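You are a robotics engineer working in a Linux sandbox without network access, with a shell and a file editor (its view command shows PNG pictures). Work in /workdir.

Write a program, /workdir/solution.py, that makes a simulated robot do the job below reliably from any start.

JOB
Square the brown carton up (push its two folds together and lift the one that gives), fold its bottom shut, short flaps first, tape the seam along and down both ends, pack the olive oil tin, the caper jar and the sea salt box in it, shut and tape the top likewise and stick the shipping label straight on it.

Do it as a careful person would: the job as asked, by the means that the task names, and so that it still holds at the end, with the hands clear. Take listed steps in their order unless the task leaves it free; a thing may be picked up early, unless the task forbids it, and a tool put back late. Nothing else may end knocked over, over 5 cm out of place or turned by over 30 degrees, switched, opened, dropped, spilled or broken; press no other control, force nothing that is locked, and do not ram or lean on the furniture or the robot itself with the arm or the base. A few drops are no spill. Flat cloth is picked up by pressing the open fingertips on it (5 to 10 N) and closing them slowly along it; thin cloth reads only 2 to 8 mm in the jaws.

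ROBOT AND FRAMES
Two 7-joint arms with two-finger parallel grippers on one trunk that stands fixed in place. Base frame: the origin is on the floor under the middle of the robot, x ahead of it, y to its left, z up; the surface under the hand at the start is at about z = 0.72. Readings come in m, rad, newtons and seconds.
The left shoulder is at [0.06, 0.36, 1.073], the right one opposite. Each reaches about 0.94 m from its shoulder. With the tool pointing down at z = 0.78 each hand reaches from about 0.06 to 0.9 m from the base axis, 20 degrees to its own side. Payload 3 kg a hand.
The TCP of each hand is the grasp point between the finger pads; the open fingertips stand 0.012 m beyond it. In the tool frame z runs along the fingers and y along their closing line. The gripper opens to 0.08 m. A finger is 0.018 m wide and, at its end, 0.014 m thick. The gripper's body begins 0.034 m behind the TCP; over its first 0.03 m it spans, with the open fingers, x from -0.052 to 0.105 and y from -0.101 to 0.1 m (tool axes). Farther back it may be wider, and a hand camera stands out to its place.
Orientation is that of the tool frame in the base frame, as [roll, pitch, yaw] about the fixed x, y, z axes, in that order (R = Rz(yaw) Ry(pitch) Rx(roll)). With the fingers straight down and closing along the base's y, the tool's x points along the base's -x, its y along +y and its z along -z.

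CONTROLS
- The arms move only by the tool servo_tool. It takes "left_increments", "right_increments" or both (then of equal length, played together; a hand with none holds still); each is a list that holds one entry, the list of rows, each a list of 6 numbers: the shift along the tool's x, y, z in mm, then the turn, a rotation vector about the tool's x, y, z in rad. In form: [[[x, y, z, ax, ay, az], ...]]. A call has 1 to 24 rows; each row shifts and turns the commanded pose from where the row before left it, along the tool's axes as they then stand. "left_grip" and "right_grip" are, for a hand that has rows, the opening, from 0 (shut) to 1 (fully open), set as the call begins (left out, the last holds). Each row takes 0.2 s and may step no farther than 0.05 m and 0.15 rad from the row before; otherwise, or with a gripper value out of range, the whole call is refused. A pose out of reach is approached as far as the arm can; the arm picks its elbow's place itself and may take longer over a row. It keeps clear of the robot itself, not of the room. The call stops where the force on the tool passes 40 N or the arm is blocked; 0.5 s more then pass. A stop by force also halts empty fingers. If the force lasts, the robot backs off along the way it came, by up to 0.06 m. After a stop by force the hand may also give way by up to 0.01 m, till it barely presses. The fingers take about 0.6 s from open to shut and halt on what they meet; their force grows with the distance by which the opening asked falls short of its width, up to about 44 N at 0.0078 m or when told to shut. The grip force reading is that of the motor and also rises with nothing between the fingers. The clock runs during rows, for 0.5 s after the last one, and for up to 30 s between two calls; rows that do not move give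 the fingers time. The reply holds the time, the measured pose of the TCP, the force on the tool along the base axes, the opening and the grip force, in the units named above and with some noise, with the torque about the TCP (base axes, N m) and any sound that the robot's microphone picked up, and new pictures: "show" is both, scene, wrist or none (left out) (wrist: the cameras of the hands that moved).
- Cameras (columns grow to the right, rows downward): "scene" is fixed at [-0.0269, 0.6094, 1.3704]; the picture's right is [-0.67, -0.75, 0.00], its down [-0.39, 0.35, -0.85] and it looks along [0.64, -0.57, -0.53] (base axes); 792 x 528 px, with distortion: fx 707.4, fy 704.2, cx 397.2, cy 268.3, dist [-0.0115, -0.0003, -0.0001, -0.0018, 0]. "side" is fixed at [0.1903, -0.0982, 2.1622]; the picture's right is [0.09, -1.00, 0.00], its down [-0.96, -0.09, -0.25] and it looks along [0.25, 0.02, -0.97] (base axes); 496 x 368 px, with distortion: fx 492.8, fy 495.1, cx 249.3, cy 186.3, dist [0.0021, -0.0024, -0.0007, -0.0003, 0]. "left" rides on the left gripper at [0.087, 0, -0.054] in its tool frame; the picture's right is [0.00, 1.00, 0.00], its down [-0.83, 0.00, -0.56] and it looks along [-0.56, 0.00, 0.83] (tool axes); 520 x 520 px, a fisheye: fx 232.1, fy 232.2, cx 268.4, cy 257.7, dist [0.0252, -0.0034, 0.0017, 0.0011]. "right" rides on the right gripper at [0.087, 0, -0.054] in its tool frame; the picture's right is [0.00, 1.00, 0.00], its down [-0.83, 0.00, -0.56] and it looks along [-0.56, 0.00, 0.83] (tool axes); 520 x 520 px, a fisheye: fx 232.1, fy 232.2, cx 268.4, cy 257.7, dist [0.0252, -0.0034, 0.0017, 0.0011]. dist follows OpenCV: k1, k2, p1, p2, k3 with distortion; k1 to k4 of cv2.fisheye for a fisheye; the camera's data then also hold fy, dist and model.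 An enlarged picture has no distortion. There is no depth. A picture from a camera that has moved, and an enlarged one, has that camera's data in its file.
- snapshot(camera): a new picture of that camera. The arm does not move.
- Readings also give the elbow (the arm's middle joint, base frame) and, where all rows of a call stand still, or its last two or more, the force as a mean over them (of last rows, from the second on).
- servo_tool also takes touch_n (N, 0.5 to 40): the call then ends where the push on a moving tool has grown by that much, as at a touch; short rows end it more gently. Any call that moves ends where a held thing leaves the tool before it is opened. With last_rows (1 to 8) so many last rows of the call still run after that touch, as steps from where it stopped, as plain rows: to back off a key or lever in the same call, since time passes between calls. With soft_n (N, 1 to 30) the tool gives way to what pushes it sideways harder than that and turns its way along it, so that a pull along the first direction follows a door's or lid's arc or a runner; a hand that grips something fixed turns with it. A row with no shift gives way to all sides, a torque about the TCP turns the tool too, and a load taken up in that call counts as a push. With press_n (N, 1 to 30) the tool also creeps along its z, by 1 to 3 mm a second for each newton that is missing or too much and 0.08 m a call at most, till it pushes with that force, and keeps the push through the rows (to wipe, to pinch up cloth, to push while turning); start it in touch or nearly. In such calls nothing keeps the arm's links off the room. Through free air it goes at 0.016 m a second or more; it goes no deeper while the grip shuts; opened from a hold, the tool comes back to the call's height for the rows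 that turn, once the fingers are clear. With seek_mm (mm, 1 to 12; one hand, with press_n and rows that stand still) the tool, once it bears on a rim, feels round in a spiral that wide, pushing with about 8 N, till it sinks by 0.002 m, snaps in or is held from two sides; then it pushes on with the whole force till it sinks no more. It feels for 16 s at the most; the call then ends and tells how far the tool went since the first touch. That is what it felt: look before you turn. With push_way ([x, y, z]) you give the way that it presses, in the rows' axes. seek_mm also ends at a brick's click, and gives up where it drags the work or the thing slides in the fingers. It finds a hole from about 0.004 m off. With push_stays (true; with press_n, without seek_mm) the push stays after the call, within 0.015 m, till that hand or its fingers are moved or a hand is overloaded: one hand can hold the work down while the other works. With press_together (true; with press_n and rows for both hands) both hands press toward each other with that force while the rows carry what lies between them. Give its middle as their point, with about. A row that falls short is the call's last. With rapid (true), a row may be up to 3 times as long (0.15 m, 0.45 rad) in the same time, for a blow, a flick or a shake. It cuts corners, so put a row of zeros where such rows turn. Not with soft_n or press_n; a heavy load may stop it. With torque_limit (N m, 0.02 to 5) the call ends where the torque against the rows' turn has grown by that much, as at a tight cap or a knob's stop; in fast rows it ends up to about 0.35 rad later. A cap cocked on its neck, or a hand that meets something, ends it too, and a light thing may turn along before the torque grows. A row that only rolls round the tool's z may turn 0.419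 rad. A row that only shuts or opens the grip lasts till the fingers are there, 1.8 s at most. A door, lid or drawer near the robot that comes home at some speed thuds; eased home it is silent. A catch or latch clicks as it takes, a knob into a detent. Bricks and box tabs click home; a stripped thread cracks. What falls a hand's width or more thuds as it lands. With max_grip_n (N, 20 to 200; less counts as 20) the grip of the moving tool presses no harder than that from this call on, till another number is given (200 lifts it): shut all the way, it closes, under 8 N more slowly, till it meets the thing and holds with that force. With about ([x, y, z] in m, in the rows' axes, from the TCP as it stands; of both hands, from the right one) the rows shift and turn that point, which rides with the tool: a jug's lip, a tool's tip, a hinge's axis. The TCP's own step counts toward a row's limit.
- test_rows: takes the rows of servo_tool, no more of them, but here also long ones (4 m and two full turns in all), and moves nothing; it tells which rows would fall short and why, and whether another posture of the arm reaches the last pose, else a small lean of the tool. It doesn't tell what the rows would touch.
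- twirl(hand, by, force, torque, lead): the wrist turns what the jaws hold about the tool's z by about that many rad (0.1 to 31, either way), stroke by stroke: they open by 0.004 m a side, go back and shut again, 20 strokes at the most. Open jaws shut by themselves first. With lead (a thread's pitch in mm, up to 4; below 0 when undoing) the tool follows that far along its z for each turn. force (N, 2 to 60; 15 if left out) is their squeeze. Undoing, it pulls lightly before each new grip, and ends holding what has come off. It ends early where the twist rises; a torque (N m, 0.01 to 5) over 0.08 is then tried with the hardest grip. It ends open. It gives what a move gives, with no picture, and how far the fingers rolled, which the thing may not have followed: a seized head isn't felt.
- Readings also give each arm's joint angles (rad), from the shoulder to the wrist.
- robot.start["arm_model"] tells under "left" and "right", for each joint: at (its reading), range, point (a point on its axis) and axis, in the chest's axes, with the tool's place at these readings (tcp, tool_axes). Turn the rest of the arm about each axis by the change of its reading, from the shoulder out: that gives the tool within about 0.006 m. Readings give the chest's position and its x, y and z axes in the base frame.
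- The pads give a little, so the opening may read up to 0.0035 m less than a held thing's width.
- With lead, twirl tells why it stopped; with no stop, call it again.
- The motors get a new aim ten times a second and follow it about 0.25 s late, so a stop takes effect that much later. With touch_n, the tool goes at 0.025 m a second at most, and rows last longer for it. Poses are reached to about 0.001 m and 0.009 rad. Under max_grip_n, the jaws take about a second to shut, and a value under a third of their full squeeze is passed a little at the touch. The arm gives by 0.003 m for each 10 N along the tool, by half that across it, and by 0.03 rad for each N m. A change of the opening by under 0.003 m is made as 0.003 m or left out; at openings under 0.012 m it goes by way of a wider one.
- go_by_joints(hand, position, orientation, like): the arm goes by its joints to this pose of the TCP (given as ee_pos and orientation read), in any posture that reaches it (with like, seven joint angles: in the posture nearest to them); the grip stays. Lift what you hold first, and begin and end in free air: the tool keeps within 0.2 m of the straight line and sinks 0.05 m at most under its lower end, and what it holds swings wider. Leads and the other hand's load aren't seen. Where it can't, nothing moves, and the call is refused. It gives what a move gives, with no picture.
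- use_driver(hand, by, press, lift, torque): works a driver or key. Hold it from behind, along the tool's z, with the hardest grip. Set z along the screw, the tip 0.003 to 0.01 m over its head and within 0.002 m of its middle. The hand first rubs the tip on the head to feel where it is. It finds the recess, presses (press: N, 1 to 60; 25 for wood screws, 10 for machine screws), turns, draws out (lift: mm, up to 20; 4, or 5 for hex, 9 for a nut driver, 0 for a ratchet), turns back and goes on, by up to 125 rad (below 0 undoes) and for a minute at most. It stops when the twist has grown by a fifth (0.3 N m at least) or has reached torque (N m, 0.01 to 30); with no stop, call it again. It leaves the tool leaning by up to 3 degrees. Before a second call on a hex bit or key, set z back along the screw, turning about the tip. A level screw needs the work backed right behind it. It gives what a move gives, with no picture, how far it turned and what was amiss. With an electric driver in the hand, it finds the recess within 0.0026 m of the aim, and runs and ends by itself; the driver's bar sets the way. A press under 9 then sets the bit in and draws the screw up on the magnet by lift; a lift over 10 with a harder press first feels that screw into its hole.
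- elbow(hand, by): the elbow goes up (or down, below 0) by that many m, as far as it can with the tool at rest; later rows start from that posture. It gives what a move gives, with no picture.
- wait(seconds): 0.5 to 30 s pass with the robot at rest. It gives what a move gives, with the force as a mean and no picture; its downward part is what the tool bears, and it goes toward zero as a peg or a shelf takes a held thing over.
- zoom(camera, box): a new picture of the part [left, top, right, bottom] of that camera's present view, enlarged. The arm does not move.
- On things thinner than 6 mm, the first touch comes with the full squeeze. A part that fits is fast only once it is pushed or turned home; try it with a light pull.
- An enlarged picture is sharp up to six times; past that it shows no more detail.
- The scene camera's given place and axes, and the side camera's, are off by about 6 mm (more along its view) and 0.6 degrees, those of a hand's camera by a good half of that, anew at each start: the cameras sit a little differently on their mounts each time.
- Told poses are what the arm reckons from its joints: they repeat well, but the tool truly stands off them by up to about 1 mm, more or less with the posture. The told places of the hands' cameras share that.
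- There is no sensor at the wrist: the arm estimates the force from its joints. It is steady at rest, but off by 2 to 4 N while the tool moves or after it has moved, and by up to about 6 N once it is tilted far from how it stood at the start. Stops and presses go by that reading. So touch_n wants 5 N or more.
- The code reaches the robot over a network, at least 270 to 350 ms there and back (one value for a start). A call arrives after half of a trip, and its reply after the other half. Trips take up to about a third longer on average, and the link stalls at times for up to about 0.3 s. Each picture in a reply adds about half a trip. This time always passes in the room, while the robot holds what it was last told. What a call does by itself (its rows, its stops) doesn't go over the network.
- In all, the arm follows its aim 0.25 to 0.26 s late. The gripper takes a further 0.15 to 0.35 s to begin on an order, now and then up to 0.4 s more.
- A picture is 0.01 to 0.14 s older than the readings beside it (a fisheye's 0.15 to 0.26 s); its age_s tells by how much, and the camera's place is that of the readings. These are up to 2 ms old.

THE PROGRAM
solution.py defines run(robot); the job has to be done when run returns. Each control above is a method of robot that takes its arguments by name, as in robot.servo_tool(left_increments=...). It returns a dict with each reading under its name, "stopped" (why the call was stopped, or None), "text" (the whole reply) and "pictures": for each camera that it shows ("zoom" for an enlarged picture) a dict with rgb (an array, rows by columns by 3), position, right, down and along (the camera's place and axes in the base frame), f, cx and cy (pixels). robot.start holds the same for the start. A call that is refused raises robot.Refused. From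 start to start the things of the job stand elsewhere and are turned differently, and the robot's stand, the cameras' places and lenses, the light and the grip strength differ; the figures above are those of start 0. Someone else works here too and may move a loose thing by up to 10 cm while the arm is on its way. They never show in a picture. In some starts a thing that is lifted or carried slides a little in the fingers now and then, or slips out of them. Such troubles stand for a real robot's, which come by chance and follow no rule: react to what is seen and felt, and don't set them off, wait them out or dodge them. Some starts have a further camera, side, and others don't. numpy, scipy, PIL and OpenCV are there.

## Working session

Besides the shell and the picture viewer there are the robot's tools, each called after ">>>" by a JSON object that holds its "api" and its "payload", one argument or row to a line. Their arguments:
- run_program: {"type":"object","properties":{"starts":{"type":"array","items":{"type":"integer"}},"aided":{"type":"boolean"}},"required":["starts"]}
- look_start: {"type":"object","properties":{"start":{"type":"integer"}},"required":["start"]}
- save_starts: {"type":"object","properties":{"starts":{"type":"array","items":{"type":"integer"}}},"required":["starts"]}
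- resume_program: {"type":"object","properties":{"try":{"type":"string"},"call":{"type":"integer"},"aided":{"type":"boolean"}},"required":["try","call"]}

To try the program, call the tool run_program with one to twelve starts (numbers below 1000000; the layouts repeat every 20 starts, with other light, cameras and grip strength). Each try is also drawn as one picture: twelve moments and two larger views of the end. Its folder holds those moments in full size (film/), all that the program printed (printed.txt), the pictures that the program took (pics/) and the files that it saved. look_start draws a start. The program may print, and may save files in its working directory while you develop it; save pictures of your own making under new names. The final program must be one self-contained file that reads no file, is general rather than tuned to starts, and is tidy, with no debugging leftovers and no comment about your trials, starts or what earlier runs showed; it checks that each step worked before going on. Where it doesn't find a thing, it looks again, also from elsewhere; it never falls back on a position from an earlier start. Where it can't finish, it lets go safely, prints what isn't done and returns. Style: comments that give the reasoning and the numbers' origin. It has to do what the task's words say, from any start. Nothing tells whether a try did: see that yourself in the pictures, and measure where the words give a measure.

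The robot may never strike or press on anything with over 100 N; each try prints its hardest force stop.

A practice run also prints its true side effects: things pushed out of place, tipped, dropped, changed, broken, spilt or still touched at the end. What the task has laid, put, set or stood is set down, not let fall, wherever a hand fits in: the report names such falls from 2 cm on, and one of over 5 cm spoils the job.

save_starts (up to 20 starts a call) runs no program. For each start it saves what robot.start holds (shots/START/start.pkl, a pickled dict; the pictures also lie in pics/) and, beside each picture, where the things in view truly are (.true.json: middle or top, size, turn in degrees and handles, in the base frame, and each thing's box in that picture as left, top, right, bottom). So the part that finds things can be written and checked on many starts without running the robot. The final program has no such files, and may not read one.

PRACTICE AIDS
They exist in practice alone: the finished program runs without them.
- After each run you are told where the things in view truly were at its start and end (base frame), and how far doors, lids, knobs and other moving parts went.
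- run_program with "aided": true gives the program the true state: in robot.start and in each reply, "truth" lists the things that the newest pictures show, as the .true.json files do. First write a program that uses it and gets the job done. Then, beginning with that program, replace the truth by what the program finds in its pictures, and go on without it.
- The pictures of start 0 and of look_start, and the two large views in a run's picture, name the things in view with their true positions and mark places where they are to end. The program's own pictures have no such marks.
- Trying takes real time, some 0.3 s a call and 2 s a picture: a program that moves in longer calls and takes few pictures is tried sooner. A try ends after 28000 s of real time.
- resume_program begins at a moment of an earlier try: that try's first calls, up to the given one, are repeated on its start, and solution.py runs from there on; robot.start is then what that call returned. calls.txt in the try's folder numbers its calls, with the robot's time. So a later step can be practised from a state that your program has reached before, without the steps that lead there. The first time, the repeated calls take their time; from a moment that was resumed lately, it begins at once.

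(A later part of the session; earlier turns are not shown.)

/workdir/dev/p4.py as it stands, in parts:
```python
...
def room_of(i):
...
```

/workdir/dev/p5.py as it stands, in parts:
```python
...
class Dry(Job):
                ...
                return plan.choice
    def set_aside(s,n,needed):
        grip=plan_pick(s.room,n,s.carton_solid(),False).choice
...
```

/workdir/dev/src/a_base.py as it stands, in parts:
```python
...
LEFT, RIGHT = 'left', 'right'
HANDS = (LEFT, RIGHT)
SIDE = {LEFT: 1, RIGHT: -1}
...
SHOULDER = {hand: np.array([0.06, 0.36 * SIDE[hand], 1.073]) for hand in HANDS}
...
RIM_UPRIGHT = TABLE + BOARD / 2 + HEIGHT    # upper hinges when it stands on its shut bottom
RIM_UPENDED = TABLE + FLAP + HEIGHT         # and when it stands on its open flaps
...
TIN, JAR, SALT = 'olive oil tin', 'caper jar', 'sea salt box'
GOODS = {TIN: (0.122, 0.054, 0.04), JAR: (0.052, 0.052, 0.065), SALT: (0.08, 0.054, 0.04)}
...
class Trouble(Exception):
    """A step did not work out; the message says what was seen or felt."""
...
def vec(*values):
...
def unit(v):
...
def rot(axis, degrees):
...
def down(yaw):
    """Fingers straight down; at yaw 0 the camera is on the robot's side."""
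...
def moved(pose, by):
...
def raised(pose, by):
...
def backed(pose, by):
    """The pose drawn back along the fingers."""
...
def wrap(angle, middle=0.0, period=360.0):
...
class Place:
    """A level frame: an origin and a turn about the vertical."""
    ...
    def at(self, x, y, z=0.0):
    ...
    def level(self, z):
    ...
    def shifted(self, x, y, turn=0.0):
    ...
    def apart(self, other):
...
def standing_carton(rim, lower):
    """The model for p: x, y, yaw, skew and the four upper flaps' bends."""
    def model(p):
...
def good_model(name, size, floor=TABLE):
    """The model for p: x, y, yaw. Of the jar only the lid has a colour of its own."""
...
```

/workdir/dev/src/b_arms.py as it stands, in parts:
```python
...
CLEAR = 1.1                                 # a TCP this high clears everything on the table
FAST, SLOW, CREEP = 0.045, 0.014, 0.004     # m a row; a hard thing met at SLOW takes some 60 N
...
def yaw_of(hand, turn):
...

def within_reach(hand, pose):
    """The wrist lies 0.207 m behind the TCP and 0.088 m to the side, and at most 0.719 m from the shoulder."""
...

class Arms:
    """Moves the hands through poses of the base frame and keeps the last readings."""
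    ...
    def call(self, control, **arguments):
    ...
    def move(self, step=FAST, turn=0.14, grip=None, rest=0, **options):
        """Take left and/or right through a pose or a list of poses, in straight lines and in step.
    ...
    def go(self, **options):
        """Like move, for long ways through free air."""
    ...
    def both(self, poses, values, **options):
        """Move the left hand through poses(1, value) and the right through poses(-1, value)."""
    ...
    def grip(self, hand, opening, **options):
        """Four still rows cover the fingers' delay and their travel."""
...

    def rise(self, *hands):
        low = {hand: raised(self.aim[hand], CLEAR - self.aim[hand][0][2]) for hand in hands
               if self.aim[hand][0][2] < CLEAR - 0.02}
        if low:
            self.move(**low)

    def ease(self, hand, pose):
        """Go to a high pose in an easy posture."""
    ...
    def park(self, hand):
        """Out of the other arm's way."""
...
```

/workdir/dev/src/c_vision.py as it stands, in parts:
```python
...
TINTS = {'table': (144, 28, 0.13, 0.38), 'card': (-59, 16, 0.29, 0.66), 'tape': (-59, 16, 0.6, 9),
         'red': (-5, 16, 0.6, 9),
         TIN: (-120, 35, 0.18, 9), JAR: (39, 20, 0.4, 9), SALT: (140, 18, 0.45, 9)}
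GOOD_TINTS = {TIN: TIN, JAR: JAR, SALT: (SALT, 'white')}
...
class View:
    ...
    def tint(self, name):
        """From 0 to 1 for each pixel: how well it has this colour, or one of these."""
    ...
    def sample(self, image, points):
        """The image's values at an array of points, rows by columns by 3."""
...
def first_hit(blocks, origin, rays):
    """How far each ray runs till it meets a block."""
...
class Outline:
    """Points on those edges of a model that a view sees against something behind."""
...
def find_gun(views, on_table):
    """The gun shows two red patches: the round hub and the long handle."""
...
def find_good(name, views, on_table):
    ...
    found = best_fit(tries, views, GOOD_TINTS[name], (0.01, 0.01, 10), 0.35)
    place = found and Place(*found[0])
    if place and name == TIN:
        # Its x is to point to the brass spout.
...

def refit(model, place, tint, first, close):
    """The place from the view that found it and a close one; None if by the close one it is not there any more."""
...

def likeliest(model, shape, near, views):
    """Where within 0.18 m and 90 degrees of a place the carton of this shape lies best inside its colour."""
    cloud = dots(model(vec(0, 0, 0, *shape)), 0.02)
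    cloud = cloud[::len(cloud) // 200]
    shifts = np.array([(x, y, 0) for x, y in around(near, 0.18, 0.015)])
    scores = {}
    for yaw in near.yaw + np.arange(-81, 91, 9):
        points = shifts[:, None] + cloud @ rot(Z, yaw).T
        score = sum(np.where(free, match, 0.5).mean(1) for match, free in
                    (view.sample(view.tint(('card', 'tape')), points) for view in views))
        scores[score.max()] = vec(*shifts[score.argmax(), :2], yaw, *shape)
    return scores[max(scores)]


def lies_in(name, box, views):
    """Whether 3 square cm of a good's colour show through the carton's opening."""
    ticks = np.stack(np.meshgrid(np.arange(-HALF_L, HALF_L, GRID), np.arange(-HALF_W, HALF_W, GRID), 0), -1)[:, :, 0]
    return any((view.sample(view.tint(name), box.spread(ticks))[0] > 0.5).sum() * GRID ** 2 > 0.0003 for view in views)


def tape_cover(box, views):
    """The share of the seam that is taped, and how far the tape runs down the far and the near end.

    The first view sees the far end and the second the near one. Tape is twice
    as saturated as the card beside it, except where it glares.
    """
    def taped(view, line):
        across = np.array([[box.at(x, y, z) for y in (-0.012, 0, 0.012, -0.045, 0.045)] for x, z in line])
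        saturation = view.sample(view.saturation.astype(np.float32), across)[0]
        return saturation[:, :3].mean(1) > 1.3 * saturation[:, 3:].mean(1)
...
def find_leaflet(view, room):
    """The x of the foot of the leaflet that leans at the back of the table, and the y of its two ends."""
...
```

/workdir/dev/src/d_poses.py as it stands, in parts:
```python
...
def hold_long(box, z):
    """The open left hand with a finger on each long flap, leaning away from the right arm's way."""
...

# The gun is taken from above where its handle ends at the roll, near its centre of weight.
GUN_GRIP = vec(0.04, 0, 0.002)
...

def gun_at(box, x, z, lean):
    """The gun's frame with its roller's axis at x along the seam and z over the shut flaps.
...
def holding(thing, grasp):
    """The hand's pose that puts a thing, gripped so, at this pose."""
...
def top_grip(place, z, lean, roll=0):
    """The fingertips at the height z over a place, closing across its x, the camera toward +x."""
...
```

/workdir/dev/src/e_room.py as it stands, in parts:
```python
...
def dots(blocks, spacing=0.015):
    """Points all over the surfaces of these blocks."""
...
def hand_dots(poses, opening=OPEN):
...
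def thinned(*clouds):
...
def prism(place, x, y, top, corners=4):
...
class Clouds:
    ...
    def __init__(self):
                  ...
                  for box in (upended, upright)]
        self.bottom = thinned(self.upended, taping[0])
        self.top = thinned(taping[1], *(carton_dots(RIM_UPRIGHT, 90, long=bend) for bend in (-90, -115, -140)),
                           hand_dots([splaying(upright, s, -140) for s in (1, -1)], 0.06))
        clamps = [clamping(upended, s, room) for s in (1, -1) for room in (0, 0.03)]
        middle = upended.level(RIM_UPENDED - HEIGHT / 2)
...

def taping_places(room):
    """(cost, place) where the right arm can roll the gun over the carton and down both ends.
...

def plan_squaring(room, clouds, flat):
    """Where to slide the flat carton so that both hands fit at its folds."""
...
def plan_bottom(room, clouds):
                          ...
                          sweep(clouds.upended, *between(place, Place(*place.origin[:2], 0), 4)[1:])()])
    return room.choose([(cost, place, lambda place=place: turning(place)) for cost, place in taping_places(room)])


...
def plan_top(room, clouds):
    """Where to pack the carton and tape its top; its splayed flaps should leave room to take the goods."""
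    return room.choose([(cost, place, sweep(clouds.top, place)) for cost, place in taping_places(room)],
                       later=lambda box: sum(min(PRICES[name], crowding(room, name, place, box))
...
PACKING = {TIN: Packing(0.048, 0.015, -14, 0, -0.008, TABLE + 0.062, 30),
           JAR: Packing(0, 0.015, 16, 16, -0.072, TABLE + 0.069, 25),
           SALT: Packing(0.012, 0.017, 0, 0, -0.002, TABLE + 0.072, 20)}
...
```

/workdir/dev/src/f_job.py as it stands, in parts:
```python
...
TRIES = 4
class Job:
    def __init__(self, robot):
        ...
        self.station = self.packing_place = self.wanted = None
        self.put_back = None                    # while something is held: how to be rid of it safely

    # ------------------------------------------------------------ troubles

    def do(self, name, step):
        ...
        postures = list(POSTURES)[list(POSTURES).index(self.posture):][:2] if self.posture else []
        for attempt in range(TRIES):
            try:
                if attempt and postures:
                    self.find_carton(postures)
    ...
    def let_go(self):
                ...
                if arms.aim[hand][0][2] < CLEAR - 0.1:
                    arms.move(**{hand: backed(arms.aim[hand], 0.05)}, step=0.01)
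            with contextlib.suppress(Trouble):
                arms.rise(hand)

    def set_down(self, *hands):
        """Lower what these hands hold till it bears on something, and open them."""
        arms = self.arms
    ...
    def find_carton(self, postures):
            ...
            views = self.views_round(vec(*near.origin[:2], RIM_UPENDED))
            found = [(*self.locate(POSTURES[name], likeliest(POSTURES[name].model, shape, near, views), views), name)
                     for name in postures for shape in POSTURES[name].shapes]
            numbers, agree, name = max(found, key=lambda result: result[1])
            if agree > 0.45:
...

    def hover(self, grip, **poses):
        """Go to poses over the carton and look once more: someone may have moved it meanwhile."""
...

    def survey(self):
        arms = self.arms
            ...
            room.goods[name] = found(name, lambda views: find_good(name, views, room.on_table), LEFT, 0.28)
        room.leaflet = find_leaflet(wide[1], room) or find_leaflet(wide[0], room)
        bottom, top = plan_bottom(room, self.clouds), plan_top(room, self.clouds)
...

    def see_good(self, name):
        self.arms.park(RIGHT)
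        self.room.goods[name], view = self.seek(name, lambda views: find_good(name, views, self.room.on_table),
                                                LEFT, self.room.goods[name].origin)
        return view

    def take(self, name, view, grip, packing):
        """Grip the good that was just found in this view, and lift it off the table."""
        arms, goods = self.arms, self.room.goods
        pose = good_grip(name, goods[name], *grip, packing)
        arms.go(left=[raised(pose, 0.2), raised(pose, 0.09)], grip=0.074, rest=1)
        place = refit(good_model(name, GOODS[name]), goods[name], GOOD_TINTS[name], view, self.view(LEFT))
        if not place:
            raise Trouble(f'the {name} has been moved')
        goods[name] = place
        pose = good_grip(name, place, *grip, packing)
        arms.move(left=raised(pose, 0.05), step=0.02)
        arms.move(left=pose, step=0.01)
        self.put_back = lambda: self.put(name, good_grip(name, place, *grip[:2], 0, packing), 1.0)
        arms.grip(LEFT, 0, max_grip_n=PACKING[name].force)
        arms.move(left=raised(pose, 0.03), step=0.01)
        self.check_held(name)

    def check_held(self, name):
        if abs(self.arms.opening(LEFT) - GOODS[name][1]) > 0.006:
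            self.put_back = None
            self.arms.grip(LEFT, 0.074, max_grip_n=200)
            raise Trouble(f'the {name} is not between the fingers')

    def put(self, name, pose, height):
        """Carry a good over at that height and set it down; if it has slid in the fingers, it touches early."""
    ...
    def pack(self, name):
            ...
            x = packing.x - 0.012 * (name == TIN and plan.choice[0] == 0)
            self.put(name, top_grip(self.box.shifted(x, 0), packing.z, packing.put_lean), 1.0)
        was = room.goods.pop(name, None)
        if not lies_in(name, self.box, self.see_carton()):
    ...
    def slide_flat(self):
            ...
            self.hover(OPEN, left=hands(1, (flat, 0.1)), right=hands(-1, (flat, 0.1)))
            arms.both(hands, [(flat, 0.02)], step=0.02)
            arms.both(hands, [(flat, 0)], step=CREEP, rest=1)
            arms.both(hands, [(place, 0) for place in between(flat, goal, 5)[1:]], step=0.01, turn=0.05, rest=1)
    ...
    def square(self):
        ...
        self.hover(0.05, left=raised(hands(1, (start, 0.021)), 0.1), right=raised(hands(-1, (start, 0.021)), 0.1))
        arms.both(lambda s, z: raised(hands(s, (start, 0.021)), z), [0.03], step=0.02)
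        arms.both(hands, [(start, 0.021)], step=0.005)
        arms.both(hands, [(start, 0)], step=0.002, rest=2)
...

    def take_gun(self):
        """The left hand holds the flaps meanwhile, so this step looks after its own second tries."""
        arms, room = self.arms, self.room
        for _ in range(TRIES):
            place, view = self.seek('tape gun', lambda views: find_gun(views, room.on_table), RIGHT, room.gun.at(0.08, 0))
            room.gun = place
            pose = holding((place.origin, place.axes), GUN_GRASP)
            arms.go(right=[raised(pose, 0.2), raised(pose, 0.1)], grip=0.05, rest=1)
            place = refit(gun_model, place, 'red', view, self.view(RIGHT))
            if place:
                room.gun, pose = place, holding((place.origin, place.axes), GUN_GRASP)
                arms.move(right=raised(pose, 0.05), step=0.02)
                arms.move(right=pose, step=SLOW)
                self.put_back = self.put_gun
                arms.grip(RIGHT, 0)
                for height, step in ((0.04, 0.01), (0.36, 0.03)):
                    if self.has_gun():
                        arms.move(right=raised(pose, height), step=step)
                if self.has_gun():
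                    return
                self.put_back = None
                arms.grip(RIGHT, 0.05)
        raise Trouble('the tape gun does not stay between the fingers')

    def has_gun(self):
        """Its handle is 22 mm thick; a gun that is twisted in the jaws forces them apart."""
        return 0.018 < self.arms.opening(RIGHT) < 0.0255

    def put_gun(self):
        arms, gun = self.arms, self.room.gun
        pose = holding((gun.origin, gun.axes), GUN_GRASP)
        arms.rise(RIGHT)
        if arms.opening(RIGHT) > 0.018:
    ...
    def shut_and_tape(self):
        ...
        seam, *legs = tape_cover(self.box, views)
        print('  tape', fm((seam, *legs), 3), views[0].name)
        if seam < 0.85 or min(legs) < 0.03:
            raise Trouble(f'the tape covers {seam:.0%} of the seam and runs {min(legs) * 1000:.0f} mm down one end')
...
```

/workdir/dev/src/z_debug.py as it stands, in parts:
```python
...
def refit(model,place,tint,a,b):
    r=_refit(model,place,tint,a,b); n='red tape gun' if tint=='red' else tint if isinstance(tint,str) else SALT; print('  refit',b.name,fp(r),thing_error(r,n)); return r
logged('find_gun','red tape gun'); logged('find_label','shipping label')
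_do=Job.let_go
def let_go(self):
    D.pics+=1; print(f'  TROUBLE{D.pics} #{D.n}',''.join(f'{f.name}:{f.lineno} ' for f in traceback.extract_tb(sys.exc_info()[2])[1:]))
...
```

```bash
cd /workdir/dev; cat > p7.py <<'EOF'
exec(open("p4.py").read().split("\nif __name__")[0])
def db(p): v=p.origin-SHOULDER[RIGHT]; return 'd%.2f b%2.0f y%.0f'%(np.hypot(*v[:2]),np.degrees(np.arctan2(v[1],v[0])),p.yaw)
for i in range(20):
    room,flat=room_of(i); b=plan_bottom(room,CL); t=plan_top(room,CL); s=f'{i:2d} front {room.front:.2f} left {room.left:.2f} gun {fp(room.gun)} lab {fp(room.label)} leaf {room.leaflet[0]:.2f} '
    fetch=prism(room.gun.shifted(0.05,0),0.07,0.101,2)
    for p,rim in ((b,RIM_UPENDED),(t,RIM_UPRIGHT)):
        box=p.choice.level(rim); c=dots(standing_carton(rim,0)(vec(*box.numbers,0,90,90,90,90))); h=hand_dots([hold_long(box,0)])
        s+=f'| {db(box)} c{gap(c,fetch)*1000:4.0f} h{gap(h,fetch)*1000:4.0f} '
    print(s)
EOF
python3 p7.py; ./G 68 0 2 6 | cut -c1-220 | head -40
```

```text
 0 front 0.35 left 0.28 gun (473,-386,11) lab (782,56,1) leaf 0.84 | d0.45 b22 y39 c -17 h  11 | d0.46 b28 y42 c  21 h  24 
 1 front 0.34 left 0.19 gun (448,-496,10) lab (708,-47,13) leaf 0.83 | d0.45 b20 y38 c  67 h  72 | d0.42 b14 y38 c  19 h  24 
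 2 front 0.39 left 0.29 gun (549,-406,11) lab (742,72,3) leaf 0.86 | d0.46 b16 y34 c  -3 h  27 | d0.47 b19 y34 c  12 h  39 
 3 front 0.34 left 0.14 gun (522,-544,12) lab (726,-119,-8) leaf 0.84 | d0.45 b20 y38 c 129 h 134 | d0.44 b 4 y28 c  21 h  48 
 4 front 0.29 left 0.29 gun (508,-390,7) lab (702,75,21) leaf 0.79 | d0.45 b20 y38 c  -4 h  27 | d0.45 b22 y39 c   4 h  29 
 5 front 0.34 left 0.19 gun (470,-509,10) lab (741,-47,-0) leaf 0.84 | d0.45 b20 y38 c  84 h  89 | d0.44 b24 y41 c 102 h 105 
 6 front 0.35 left 0.29 gun (459,-394,10) lab (713,-36,-20) leaf 0.84 | d0.46 b20 y37 c -26 h  -6 | d0.46 b31 y44 c  47 h  49 
 7 front 0.30 left 0.14 gun (408,-548,10) lab (712,-50,-23) leaf 0.79 | d0.45 b20 y38 c 113 h 117 | d0.45 b 8 y30 c  28 h  37 
 8 front 0.24 left 0.18 gun (400,-465,31) lab (654,-9,-18) leaf 0.67 | d0.45 b20 y38 c  -3 h   9 | d0.43 b31 y48 c  64 h  73 
 9 front 0.30 left 0.09 gun (422,-607,10) lab (695,-146,-0) leaf 0.79 | d0.45 b20 y38 c 172 h 177 | d0.46 b 4 y25 c  58 h  68 
10 front 0.24 left 0.29 gun (359,-405,14) lab (605,-17,5) leaf 0.72 | d0.44 b28 y45 c   4 h   8 | d0.42 b37 y54 c  55 h  55 
11 front 0.30 left 0.13 gun (469,-541,8) lab (714,-53,-11) leaf 0.77 | d0.45 b20 y38 c 117 h 121 | d0.45 b 8 y30 c  32 h  40 
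12 front 0.25 left 0.24 gun (442,-442,14) lab (610,17,-7) leaf 0.71 | d0.45 b20 y38 c  12 h  18 | d0.48 b20 y34 c  20 h  28 
13 front 0.34 left 0.24 gun (507,-449,12) lab (700,-35,12) leaf 0.82 | d0.45 b20 y38 c  33 h  40 | d0.44 b31 y47 c 102 h 104 
14 front 0.25 left 0.19 gun (402,-493,11) lab (672,-10,13) leaf 0.67 | d0.45 b20 y38 c  56 h  61 | d0.46 b18 y35 c  38 h  44 
15 front 0.40 left 0.19 gun (540,-450,8) lab (755,-163,20) leaf 0.88 | d0.47 b15 y31 c  12 h  40 | d0.47 b20 y35 c  43 h  61 
16 front 0.30 left 0.09 gun (478,-597,9) lab (665,-85,-20) leaf 0.78 | d0.45 b18 y36 c 152 h 157 | d0.46 b 4 y25 c  59 h  68 
17 front 0.30 left 0.13 gun (403,-545,10) lab (745,-69,5) leaf 0.78 | d0.45 b20 y38 c 108 h 113 | d0.45 b10 y31 c  34 h  42 
18 front 0.25 left 0.19 gun (402,-497,10) lab (647,-32,-5) leaf 0.70 | d0.45 b20 y38 c  61 h  66 | d0.45 b18 y36 c  40 h  45 
19 front 0.40 left 0.19 gun (511,-492,8) lab (762,-113,-17) leaf 0.89 | d0.47 b16 y32 c  47 h  53 | d0.47 b23 y38 c 102 h 106 
== 068_start0
[1] #8
  #28 moved olive oil tin (420,186,740)->(481,252,740) yaw-156.0 tilt0
  #56 FORCE left (-12,23,10)
[5] #110
  #134 servo right hand out of reach, approached as far as the arm can: row 1 (row 1: the arm would meet the other arm; short by 0.006 m and 0.0 rad)
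shutting and taping the bottom: a pose was out of reach
  TROUBLE1 #134 shut_and_tape:1942 take_gun:1868 move:332
  #139 servo left hand out of reach, approached as far as the arm can: row 1 (row 1: the arm would meet the other arm; short by 0.021 m and 0.0 rad)
  TROUBLE3 #180 find_carton:1442 views_round:1391 rise:358 move:332
  tape (1.000,0.068,0.066) v250l
[9] #306
  #326 moved olive oil tin (481,252,740)->(478,-132,747) yaw-138.0 tilt0
[10] #327
  #340 servo stopped in row 7 (left hand): the force on the tool changed by as much as was asked; the commanded pose now lies on the row's line, as far along as the tool got
  #346 moved caper jar (762,175,753)->(398,-187,760) yaw172.0 tilt0
[11] #347
  #366 moved sea salt box (631,162,740)->(470,-135,787) yaw43.0 tilt0
[14] #398
  #420 moved olive oil tin (478,-132,747)->(480,-140,747) yaw-136.0 tilt0
  #420 moved caper jar (398,-187,760)->(400,-195,760) yaw170.0 tilt0
  #420 moved sea salt box (469,-135,787)->(471,-143,787) yaw44.0 tilt0
  tape (1.000,0.072,0.072) v459l
[15] #460
  label ('(1.4,39.4,3.7)', 0.12044918568014396)
DONE t1165
== 068_start2
[1] #8
  #38 FORCE left (-3,30,6)
[5] #92
  #115 servo the right forearm leant on something, up to 5 N
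  tape (1.000,0.066,0.068) v149l
[7] #174
  #188 servo stopped in row 13 (left hand): the force on the tool changed by as much as was asked; the commanded pose now lies on the row's line, as far along as the tool got
  #196 moved sea salt box (831,198,740)->(791,243,740) yaw-114.0 tilt0
[9] #222
  #242 moved olive oil tin (485,247,740)->(519,-193,747) yaw35.0 tilt0
[10] #243
  #262 moved caper jar (587,157,753)->(443,-249,760) yaw-65.0 tilt0
[11] #263
```

```bash
cd /workdir/dev; cp -r src src_bak2; cat > /tmp/ed.py <<'EOF'
import sys; sys.path.insert(0,'/workdir/dev')
from sub import *
# ---- E: reach-aware rise
between('b','def within_reach(hand, pose):','class Arms:','''def stretch(hand, pose):
    """From the shoulder to the wrist, which lies 0.207 m behind the TCP and 0.088 m to the side; 0.719 m at most."""
    flange = pose[0] - pose[1][:, 2] * 0.207 - SHOULDER[hand]
    along = flange @ pose[1][:, 2]
    return math.hypot(along, math.sqrt(max(flange @ flange - along ** 2, 0)) - 0.088)


def within_reach(hand, pose):
    """The last joint turns 164 degrees either way from a hand yawed by 45 degrees."""
    x, y, _ = pose[0] - pose[1][:, 2] * 0.207 - SHOULDER[hand]
    return stretch(hand, pose) < 0.7 and abs(yaw_of(hand, pose[1]) - math.degrees(math.atan2(y, x)) + 45 * SIDE[hand]) < 155


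def way_up(hand, pose):
    """Straight up to the clear height; where the arm's reach ends, on toward its shoulder."""
    limit, way = max(stretch(hand, pose), 0.7), []
    for z in np.linspace(pose[0][2], CLEAR, int((CLEAR - pose[0][2]) / FAST) + 2)[1:]:
        pose = raised(pose, z - pose[0][2])
        while stretch(hand, pose) > limit:
            pose = moved(pose, unit((SHOULDER[hand] - pose[0]) * (1, 1, 0)) * 0.003)
        way.append(pose)
    return way


''')
between('b','    def rise(self, *hands):','    def ease(','''    def rise(self, *hands):
        low = {hand: way_up(hand, self.aim[hand]) for hand in hands if self.aim[hand][0][2] < CLEAR - 0.02}
        if low:
            self.move(**low)

''')
# ---- F: spout
sub('c',"         'red': (-5, 16, 0.6, 9),","         'red': (-5, 16, 0.6, 9), 'brass': (-70, 22, 0.62, 9),")
between('c',"    place = found and Place(*found[0])\n    if place and name == TIN:",'def refit(','''    return found and Place(*found[0])


def spout_ahead(tin, views):
    """The tin's place turned so that its x points to the brass spout, if a view shows that."""
    ends = np.array([[tin.at(s * x, y, 0.024) for x in np.arange(0.063, 0.075, 0.001) for y in np.linspace(-0.006, 0.006, 5)]
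                     for s in (1, -1)])
    ahead, behind = sum(view.sample(view.tint('brass'), ends)[0].mean(1) for view in views)
    return tin.shifted(0, 0, 180 * (behind > ahead + 0.03))


''')
# ---- D: search
between('c','def likeliest(','def lies_in(','''def likeliest(model, shape, near, views):
    """Where within 0.18 m of a place the carton of this shape lies best inside its colour, for three ranges of yaw."""
    cloud = dots(model(vec(0, 0, 0, *shape)), 0.02)
    cloud = cloud[::len(cloud) // 200]
    shifts = np.array([(x, y, 0) for x, y in around(near, 0.18, 0.015)])
    for yaws in near.yaw + np.arange(-90, 91, 9).reshape(3, -1):
        scores = {}
        for yaw in yaws:
            points = shifts[:, None] + cloud @ rot(Z, yaw).T
            score = sum(np.where(free, match, 0.5).mean(1) for match, free in
                        (view.sample(view.tint(('card', 'tape')), points) for view in views))
            scores[score.max()] = vec(*shifts[score.argmax(), :2], yaw, *shape)
        yield scores[max(scores)]


def bare_share(blocks, views):
    """The share of the points 6 mm inside the carton's expected outline that show no card."""
    bare = []
    for view in views:
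        outline = Outline(blocks, view)
        points = (outline.points(blocks) - outline.out * 0.006)[outline.bare]
        points = points[np.isfinite(first_hit(blocks, view.position, unit(points - view.position)))]
        if len(points):
            match, free = view.sample(view.tint(('card', 'tape')), points[None])
            bare += list(match[free] < 0.3)
    return float(np.mean(bare)) if bare else 0.0


''')
# ---- A: fetch prism
sub('e',"        self.bottom = thinned(self.upended, taping[0])\n","""        self.bottom = thinned(self.upended, taping[0])
        self.holding = {box.origin[2]: np.vstack([dots(standing_carton(box.origin[2], 90)(vec(0, 0, 0, 0, 90, 90, 90, 90)), 0.02),
                                                  hand_dots([hold_long(box, 0)])]) for box in (upended, upright)}
""")
between('e','def taping_places(room):','def plan_squaring(','''def taping_places(room, clouds, rim):
    """(cost, place) where the right arm can roll the gun over the carton and down both ends.

    By the arm's model that takes 0.42 to 0.48 m from its shoulder: nearer, the
    gun's handle meets the arm, farther, the arm is stretched. The seam has to
    point somewhat left of the line from the shoulder, the more so the nearer.
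    The hand that fetches the gun has to get past the carton and the hand that holds it shut.
    """
    fetching = prism(room.gun.shifted(0.005, 0), 0.085, 0.112, CLEAR + 1)
    for distance, bearing in itertools.product(np.arange(0.42, 0.481, 0.01), np.arange(4, 42, 1.5)):
        x, y, _ = SHOULDER[RIGHT] + rot(Z, bearing) @ X * distance
        place = Place(x, y, 24 + 0.7 * bearing - 130 * (distance - 0.44))
        overhang = room.front + 0.1 - x         # the roller presses 0.085 m before the middle
        cost = ((distance - 0.445) / 0.025) ** 2 + ((bearing - 21) / 14) ** 2 + (max(overhang + 0.02, 0) / 0.02) ** 2
        if overhang < 0.015:
            yield cost + nearness(gap(sweep(clouds.holding[rim], place)(), fetching)), place


''')
sub('e',"""    return room.choose([(cost, place, lambda place=place: turning(place)) for cost, place in taping_places(room)])""",
"""    return room.choose([(cost, place, lambda place=place: turning(place))
                        for cost, place in taping_places(room, clouds, RIM_UPENDED)])""")
sub('e',"for cost, place in taping_places(room)],","for cost, place in taping_places(room, clouds, RIM_UPRIGHT)],")
sub('e',"JAR: Packing(0, 0.015, 16, 16, -0.072,","JAR: Packing(0, 0.015, 16, 16, -0.069,")
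# ---- B
between('d','# The gun is taken from above','def gun_at(','''# The gun is taken where its handle ends at the roll, as near its centre of weight
# as the fingers get. That leaves 0.2 N m, which a weak grip does not hold, so the hand
# leans back till the camera's housing lies on the handle's end and stops it from tipping.
GUN_GRASP = vec(0.05, 0, 0.002), rot(Y, -19) @ down(0)


''')
# ---- job
sub('f',"""        self.put_back = None                    # while something is held: how to be rid of it safely
""","""        self.put_back = None                    # while something is held: how to be rid of it safely
        self.doubted = None                     # where the carton stood when it last seemed to have moved
""")
sub('f',"""        for attempt in range(TRIES):
            try:
                if attempt and postures:""","""        self.doubted = None
        for attempt in range(TRIES):
            try:
                if attempt and postures:""")
sub('f',"""                    arms.move(**{hand: backed(arms.aim[hand], 0.05)}, step=0.01)
            with contextlib.suppress(Trouble):
                arms.rise(hand)
""","""                    arms.move(**{hand: backed(arms.aim[hand], 0.05)}, step=0.01)
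        # One arm may be in the other's way till it has risen itself.
        for hand in HANDS * 2:
            with contextlib.suppress(Trouble):
                arms.rise(hand)
""")
sub('f',"""            found = [(*self.locate(POSTURES[name], likeliest(POSTURES[name].model, shape, near, views), views), name)
                     for name in postures for shape in POSTURES[name].shapes]
""","""            found = [(*self.locate(POSTURES[name], guess, views), name) for name in postures for shape in POSTURES[name].shapes
                     for guess in (vec(*near.numbers, *shape), *likeliest(POSTURES[name].model, shape, near, views))]
""")
between('f','    def hover(self, grip, **poses):','    def survey(self):','''    def check_carton(self, *hands):
        """Look from where these hands are: someone may have moved the carton while they were on their way.

        So near, a picture shows little of it. A doubt is therefore raised only once for a place, which is then measured anew.
        """
        views, expected = [self.view(hand) for hand in hands], vec(*self.box.numbers, *self.shape)
        numbers, agree = fit(POSTURES[self.posture].model, expected, (0.01, 0.01, 3, *np.ones_like(self.shape)),
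                             views, 'card', reaches=(12, 6, 3, 2))
        shifted = agree > 0.45 and Place(*numbers[:3]).apart(self.box) > 0.008
        if shifted or agree < 0.22 or bare_share(self.carton_blocks(), views) > 0.27:
            if not self.doubted or self.doubted.apart(self.box) > 0.004:
                self.doubted = self.box
                raise Trouble('the carton seems to have been moved')

    def hover(self, grip, **poses):
        self.arms.go(grip=grip, rest=1, **poses)
        self.check_carton(*poses)

''')
sub('f',"""        room.leaflet = find_leaflet(wide[1], room)""","""        room.goods[TIN] = spout_ahead(room.goods[TIN], wide + near)
        room.leaflet = find_leaflet(wide[1], room)""")
between('f','    def see_good(self, name):','    def check_held(','''    def see_good(self, name):
        goods = self.room.goods
        self.arms.park(RIGHT)
        place, view = self.seek(name, lambda views: find_good(name, views, self.room.on_table), LEFT, goods[name].origin)
        goods[name] = Place(*place.origin[:2], wrap(place.yaw, goods[name].yaw, 180))
        if name == TIN:
            goods[name] = spout_ahead(goods[name], [view])
        return view

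    def take(self, name, view, grip, packing):
        """Grip the good that was just found in this view, and lift it off the table."""
        arms, goods = self.arms, self.room.goods
        pose = good_grip(name, goods[name], *grip, packing)
        arms.go(left=raised(pose, 0.2), grip=0.074)
        # Someone may move it while the hand is on its way, so the last look is from 12 mm over it.
        for height in (0.09, PACKING[name].depth + 0.012):
            arms.move(left=raised(pose, height), step=0.02, rest=2)
            place = refit(good_model(name, GOODS[name]), goods[name], GOOD_TINTS[name], view, self.view(LEFT))
            if not place:
                raise Trouble(f'the {name} has been moved')
            goods[name], pose = place, good_grip(name, place, *grip, packing)
        if arms.move(left=pose, step=CREEP, touch_n=7)['stopped']:
            raise Trouble(f'a finger met something at the {name}')
        self.put_back = lambda: self.put(name, good_grip(name, place, *grip[:2], 0, packing), 1.0)
        arms.grip(LEFT, 0, max_grip_n=PACKING[name].force)
        arms.move(left=raised(pose, 0.03), step=0.01)
        self.check_held(name)

''')
between('f','    def put(self, name, pose, height):','    def set_aside(','''    def put(self, name, pose, height, way=Z):
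        """Carry a good over at that height and set it down along way; if it has slid in the fingers, it touches early."""
        arms = self.arms
        above = moved(pose, way * 0.05)
        arms.move(left=raised(arms.aim[LEFT], height - arms.aim[LEFT][0][2]), step=0.03)
        self.check_held(name)
        arms.go(left=raised(above, height - above[0][2]), step=0.03, turn=0.1)
        self.check_held(name)
        arms.move(left=above, step=0.015)
        arms.move(left=pose, step=CREEP, touch_n=10)
        pose, self.put_back = arms.aim[LEFT], None
        arms.grip(LEFT, GOODS[name][1] + 0.007, max_grip_n=200)
        arms.move(left=moved(pose, way * 0.04), step=0.01)
        arms.rise(LEFT)

''')
sub('f',"""            self.put(name, top_grip(self.box.shifted(x, 0), packing.z, packing.put_lean), 1.0)
""","""            pose = top_grip(self.box.shifted(x, 0), packing.z, packing.put_lean)
            self.put(name, pose, 0.98, -pose[1][:, 2])
""")
sub('f',"""            arms.both(hands, [(flat, 0.02)], step=0.02)
""","""            arms.both(hands, [(flat, 0.02)], step=0.02, rest=1)
            self.check_carton(*HANDS)
""")
sub('f',"""        arms.both(lambda s, z: raised(hands(s, (start, 0.021)), z), [0.03], step=0.02)
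""","""        arms.both(lambda s, z: raised(hands(s, (start, 0.021)), z), [0.02], step=0.02, rest=1)
        self.check_carton(*HANDS)
""")
between('f','    def take_gun(self):','    def has_gun(','''    def take_gun(self):
        """The left hand holds the flaps meanwhile, so this step looks after its own second tries."""
        arms, room = self.arms, self.room
        for _ in range(TRIES):
            room.gun, view = self.seek('tape gun', lambda views: find_gun(views, room.on_table), RIGHT, room.gun.at(0.08, 0))
            arms.go(right=raised(self.gun_grip(), 0.2), grip=0.04)
            # Someone may move it while the hand is on its way, so the last look is from 15 mm over its roll.
            for height in (0.11, 0.055):
                arms.move(right=raised(self.gun_grip(), height), step=0.02, rest=2)
                place = refit(gun_model, room.gun, 'red', view, self.view(RIGHT))
                if not place:
                    break
                room.gun = place
            if not place or arms.move(right=raised(self.gun_grip(), 0.008), step=CREEP, touch_n=8)['stopped']:
                continue
            arms.move(right=self.gun_grip(), step=CREEP)
            self.put_back = self.put_gun
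            arms.grip(RIGHT, 0)
            for height, step in ((0.04, 0.008), (0.3, 0.025)):
                if self.has_gun():
                    arms.move(right=raised(self.gun_grip(), height), step=step)
            if self.has_gun():
                return
            self.put_back = None
            arms.grip(RIGHT, 0.04)
        raise Trouble('the tape gun does not stay between the fingers')

    def gun_grip(self):
        return holding((self.room.gun.origin, self.room.gun.axes), GUN_GRASP)

''')
sub('f',"""        arms, gun = self.arms, self.room.gun
        pose = holding((gun.origin, gun.axes), GUN_GRASP)
        arms.rise(RIGHT)""","""        arms, pose = self.arms, self.gun_grip()
        arms.rise(RIGHT)""")
sub('f',"""        self.put_back = None
        arms.grip(RIGHT, 0.05)
        arms.rise(RIGHT)""","""        self.put_back = None
        arms.grip(RIGHT, 0.04)
        arms.rise(RIGHT)""")
sub('f',"""        print('  tape', fm((seam, *legs), 3), views[0].name)\n""","")
# ---- debug
sub('z',"_do=Job.let_go\n","""_cover=tape_cover
def tape_cover(box,views):
    r=_cover(box,views); print('  tape',fm(r,3),views[0].name); return r
_bare=bare_share
_check=Job.check_carton
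def check_carton(self,*hands):
    global fit
    f=fit
    def g(model,guess,spread,views,*a,**k):
        n,agree=f(model,guess,spread,views,*a,**k); print('  hover',views[0].name,fm((n-guess)[:2]*1000,1),'%.1f a%.2f b%.2f'%(n[2]-guess[2],agree,_bare(model(guess),views))); return n,agree
    fit=g
    try: _check(self,*hands)
    finally: fit=f
Job.check_carton=check_carton
def gun_state(job,tag):
    t=[t for t in job.arms.call('snapshot',camera='scene').get('truth',[]) or [] if t['name']=='red tape gun']
    if t and 'handles' in t[0]:
        p,R=job.arms.pose(RIGHT); A=R@GUN_GRASP[1].T; o=p-A@GUN_GRASP[0]; r=job.arms.reading
        print('  gun',tag,'handle',fm(A.T@(t[0]['handles'][0]-o)*1000-(7,0,0),1),'centre',fm(A.T@(t[0]['centre']-o)*1000,1),'ff%.0f o%.1f'%(r['right_finger_force'],r['right_opening']*1000))
_roll=Job.roll_tape
def roll_tape(self):
    gun_state(self,'lifted')
    try: _roll(self)
    finally: gun_state(self,'after')
Job.roll_tape=roll_tape
_do=Job.let_go
""")
sub('z',"    r=_refit(model,place,tint,a,b); n=","    ag=fit(model,place.numbers,(0.005,0.005,4),[b],tint); r=_refit(model,place,tint,a,b); n=")
sub('z',"print('  refit',b.name,fp(r),thing_error(r,n))","print('  refit',b.name,fp(r),thing_error(r,n),'a%.2f d%.1f'%(ag[1],Place(*ag[0]).apart(place)*1000))")
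EOF
python3 /tmp/ed.py && grep -n GUN_GRIP src/*; ./B && python3 p7.py; (for k in 0 1 2 3; do python3 p5.py $(seq $k 4 19) > /tmp/p5_$k.txt & done; wait; cat /tmp/p5_?.txt | sort -n)
```

```text
 0 front 0.35 left 0.28 gun (473,-386,11) lab (782,56,1) leaf 0.84 | d0.46 b30 y42 c  32 h  36 | d0.46 b30 y42 c  32 h  36 
 1 front 0.34 left 0.19 gun (448,-496,10) lab (708,-47,13) leaf 0.83 | d0.44 b20 y38 c  65 h  70 | d0.42 b24 y43 c  79 h  82 
 2 front 0.39 left 0.29 gun (549,-406,11) lab (742,72,3) leaf 0.86 | d0.47 b23 y37 c  40 h  65 | d0.47 b23 y37 c  40 h  65 
 3 front 0.34 left 0.14 gun (522,-544,12) lab (726,-119,-8) leaf 0.84 | d0.44 b20 y38 c 127 h 132 | d0.45 b 6 y27 c  27 h  48 
 4 front 0.29 left 0.29 gun (508,-390,7) lab (702,75,21) leaf 0.79 | d0.45 b30 y43 c  42 h  65 | d0.44 b30 y45 c  40 h  70 
 5 front 0.34 left 0.19 gun (470,-509,10) lab (741,-47,-0) leaf 0.84 | d0.44 b20 y38 c  82 h  87 | d0.43 b23 y42 c  99 h 103 
 6 front 0.35 left 0.29 gun (459,-394,10) lab (713,-36,-20) leaf 0.84 | d0.46 b28 y41 c  27 h  30 | d0.45 b30 y43 c  33 h  35 
 7 front 0.30 left 0.14 gun (408,-548,10) lab (712,-50,-23) leaf 0.79 | d0.44 b20 y38 c 110 h 115 | d0.44 b10 y31 c  39 h  46 
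 8 front 0.24 left 0.18 gun (400,-465,31) lab (654,-9,-18) leaf 0.67 | d0.45 b24 y39 c  18 h  31 | d0.42 b31 y48 c  63 h  72 
 9 front 0.30 left 0.09 gun (422,-607,10) lab (695,-146,-0) leaf 0.79 | d0.44 b20 y38 c 170 h 175 | d0.46 b 4 y24 c  59 h  70 
10 front 0.24 left 0.29 gun (359,-405,14) lab (605,-17,5) leaf 0.72 | d0.43 b32 y48 c  31 h  34 | d0.42 b37 y52 c  56 h  56 
11 front 0.30 left 0.13 gun (469,-541,8) lab (714,-53,-11) leaf 0.77 | d0.44 b20 y38 c 114 h 118 | d0.44 b 9 y30 c  32 h  39 
12 front 0.25 left 0.24 gun (442,-442,14) lab (610,17,-7) leaf 0.71 | d0.45 b24 y39 c  34 h  40 | d0.44 b24 y40 c  31 h  36 
13 front 0.34 left 0.24 gun (507,-449,12) lab (700,-35,12) leaf 0.82 | d0.44 b20 y38 c  32 h  49 | d0.44 b31 y46 c 103 h 105 
14 front 0.25 left 0.19 gun (402,-493,11) lab (672,-10,13) leaf 0.67 | d0.44 b20 y38 c  54 h  59 | d0.46 b18 y34 c  39 h  46 
15 front 0.40 left 0.19 gun (540,-450,8) lab (755,-163,20) leaf 0.88 | d0.47 b19 y33 c  39 h  61 | d0.47 b20 y34 c  44 h  63 
16 front 0.30 left 0.09 gun (478,-597,9) lab (665,-85,-20) leaf 0.78 | d0.44 b18 y36 c 150 h 155 | d0.44 b 4 y27 c  58 h  67 
17 front 0.30 left 0.13 gun (403,-545,10) lab (745,-69,5) leaf 0.78 | d0.44 b20 y38 c 106 h 111 | d0.45 b10 y30 c  36 h  44 
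18 front 0.25 left 0.19 gun (402,-497,10) lab (647,-32,-5) leaf 0.70 | d0.44 b20 y38 c  59 h  63 | d0.44 b16 y35 c  28 h  34 
19 front 0.40 left 0.19 gun (511,-492,8) lab (762,-113,-17) leaf 0.89 | d0.46 b14 y32 c  35 h  41 | d0.47 b23 y37 c 103 h 107 
 0 [tin>(530,254,-22)]squ(485,35,29) sli sho bot cla on_ top pic(180, -14, 0) pic(30, 16, 0) pic(180, 0, 0) lab(460,-133,42)  35s
 1 [tin>(389,143,225)]squ(463,-88,-12) sli sho bot cla on_ top pic(0, -14, 0) pic(75, 16, 0) pic(180, 0, 0) lab(486,-259,13)  37s
 2 squ(483,-45,-6) sli sho bot cla on_ top [box>(795,243,65)]pic(0, -14, 0) pic(30, 16, 0) pic(0, 0, 0) lab(491,-173,37)  16s
 3 [jar>(569,16,0)]squ(466,-177,-9) sli sho bot cla on_ top [box>(764,46,-100)][jar>(599,-14,0)]pic(180, -14, 0) pic(75, 16, 0) pic(180, 0, 0) lab(524,-311,25)  40s
 4 squ(476,-33,-17)< tin9> sli sho bot cla on_ top pic(0, -14, 0) pic(75, 16, 0) pic(180, 0, 0) lab(513,-214,45)  34s
 5 squ(472,-112,-12) sli sho bot cla on_ top pic(180, -14, 0) pic(30, 16, 0) pic(0, 0, 0) lab(528,-271,42)  9s
 6 [jar>(605,200,0)]squ(490,11,-12)< tin10> sli sho bot cla on_ top pic(180, -14, 0) pic(75, 16, 0) pic(0, 0, 0) lab(452,-138,43)  29s
 7 squ(422,-172,-17) sli sho bot cla on_ top pic(180, -14, 0) pic(120, 16, 0) pic(180, 0, 0) lab(493,-284,31)  17s
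 8 squ(419,-65,-32) sli sho bot cla on_ top<abel6> pic(0, -14, 0) pic(165, 16, 0) pic(0, 0, -15) lab(420,-144,48)  33s
 9 [jar>(375,-32,-90)]squ(470,-225,-24) sli sho bot cla on_ top [jar>(360,13,-90)]pic(180, -14, 0) pic(180, 16, 0) pic(180, 0, 0) lab(527,-354,27)  31s
10 squ(398,-9,-19)< tin8> sli sho bot cla on_ top pic(180, -14, 0) pic(165, 16, 0) pic(180, 0, 0) lab(407,-196,8)  16s
11 squ(418,-168,-15)< tin10> sli sho bot cla on_ top pic(0, -14, 0) pic(75, 16, 0) pic(0, 0, 0) lab(495,-295,30)  17s
12 squ(407,-154,-27)<ndle7> sli sho bot cla on_ top<eder6> pic(0, -14, 0) pic(75, 16, 0) pic(0, 0, 0)<lids8> lab(464,-185,40)  17s
13 squ(448,-118,-10) sli sho bot cla on_ top pic(180, -14, 0) pic(165, 16, 0) pic(180, 0, 0) lab(472,-259,16)  16s
14 squ(443,-116,-24)< tin10> sli sho bot cla on_ top<eder6> [jar>(295,-31,0)]pic(180, -14, 0) pic(75, 16, 0) pic(180, 0, 0) lab(502,-231,19)  41s
15 squ(521,-103,-15) sli sho bot cla on_ top [box>(629,10,68)]pic(180, -14, 0) pic(75, 16, 0) pic(0, 0, 0) lab(485,4,4)  12s
16 [jar>(450,56,-56)]squ(448,-247,-20)< tin10> sli sho bot cla on_ top pic(180, -14, 0) pic(120, 16, 0) pic(180, 0, 0) lab(499,-329,27)  9s
17 squ(490,-203,-33)< jar8> sho bot cla on_ top pic(180, -14, 0) pic(75, 16, 0) pic(180, 0, 0) lab(503,-282,30)  23s
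18 squ(403,-111,-14)< tin7> sli sho bot cla on_ top<eder6> pic(0, -14, 0) pic(105, 16, 0) pic(180, 0, 15)<eder8> lab(483,-239,35)  19s
19 [tin>(713,25,167)]squ(457,-83,2) sli sho bot cla on_ top pic(180, -14, 0)< jar4> pic(30, 16, 0) pic(0, 0, 0) lab(531,-275,22)  33s
```

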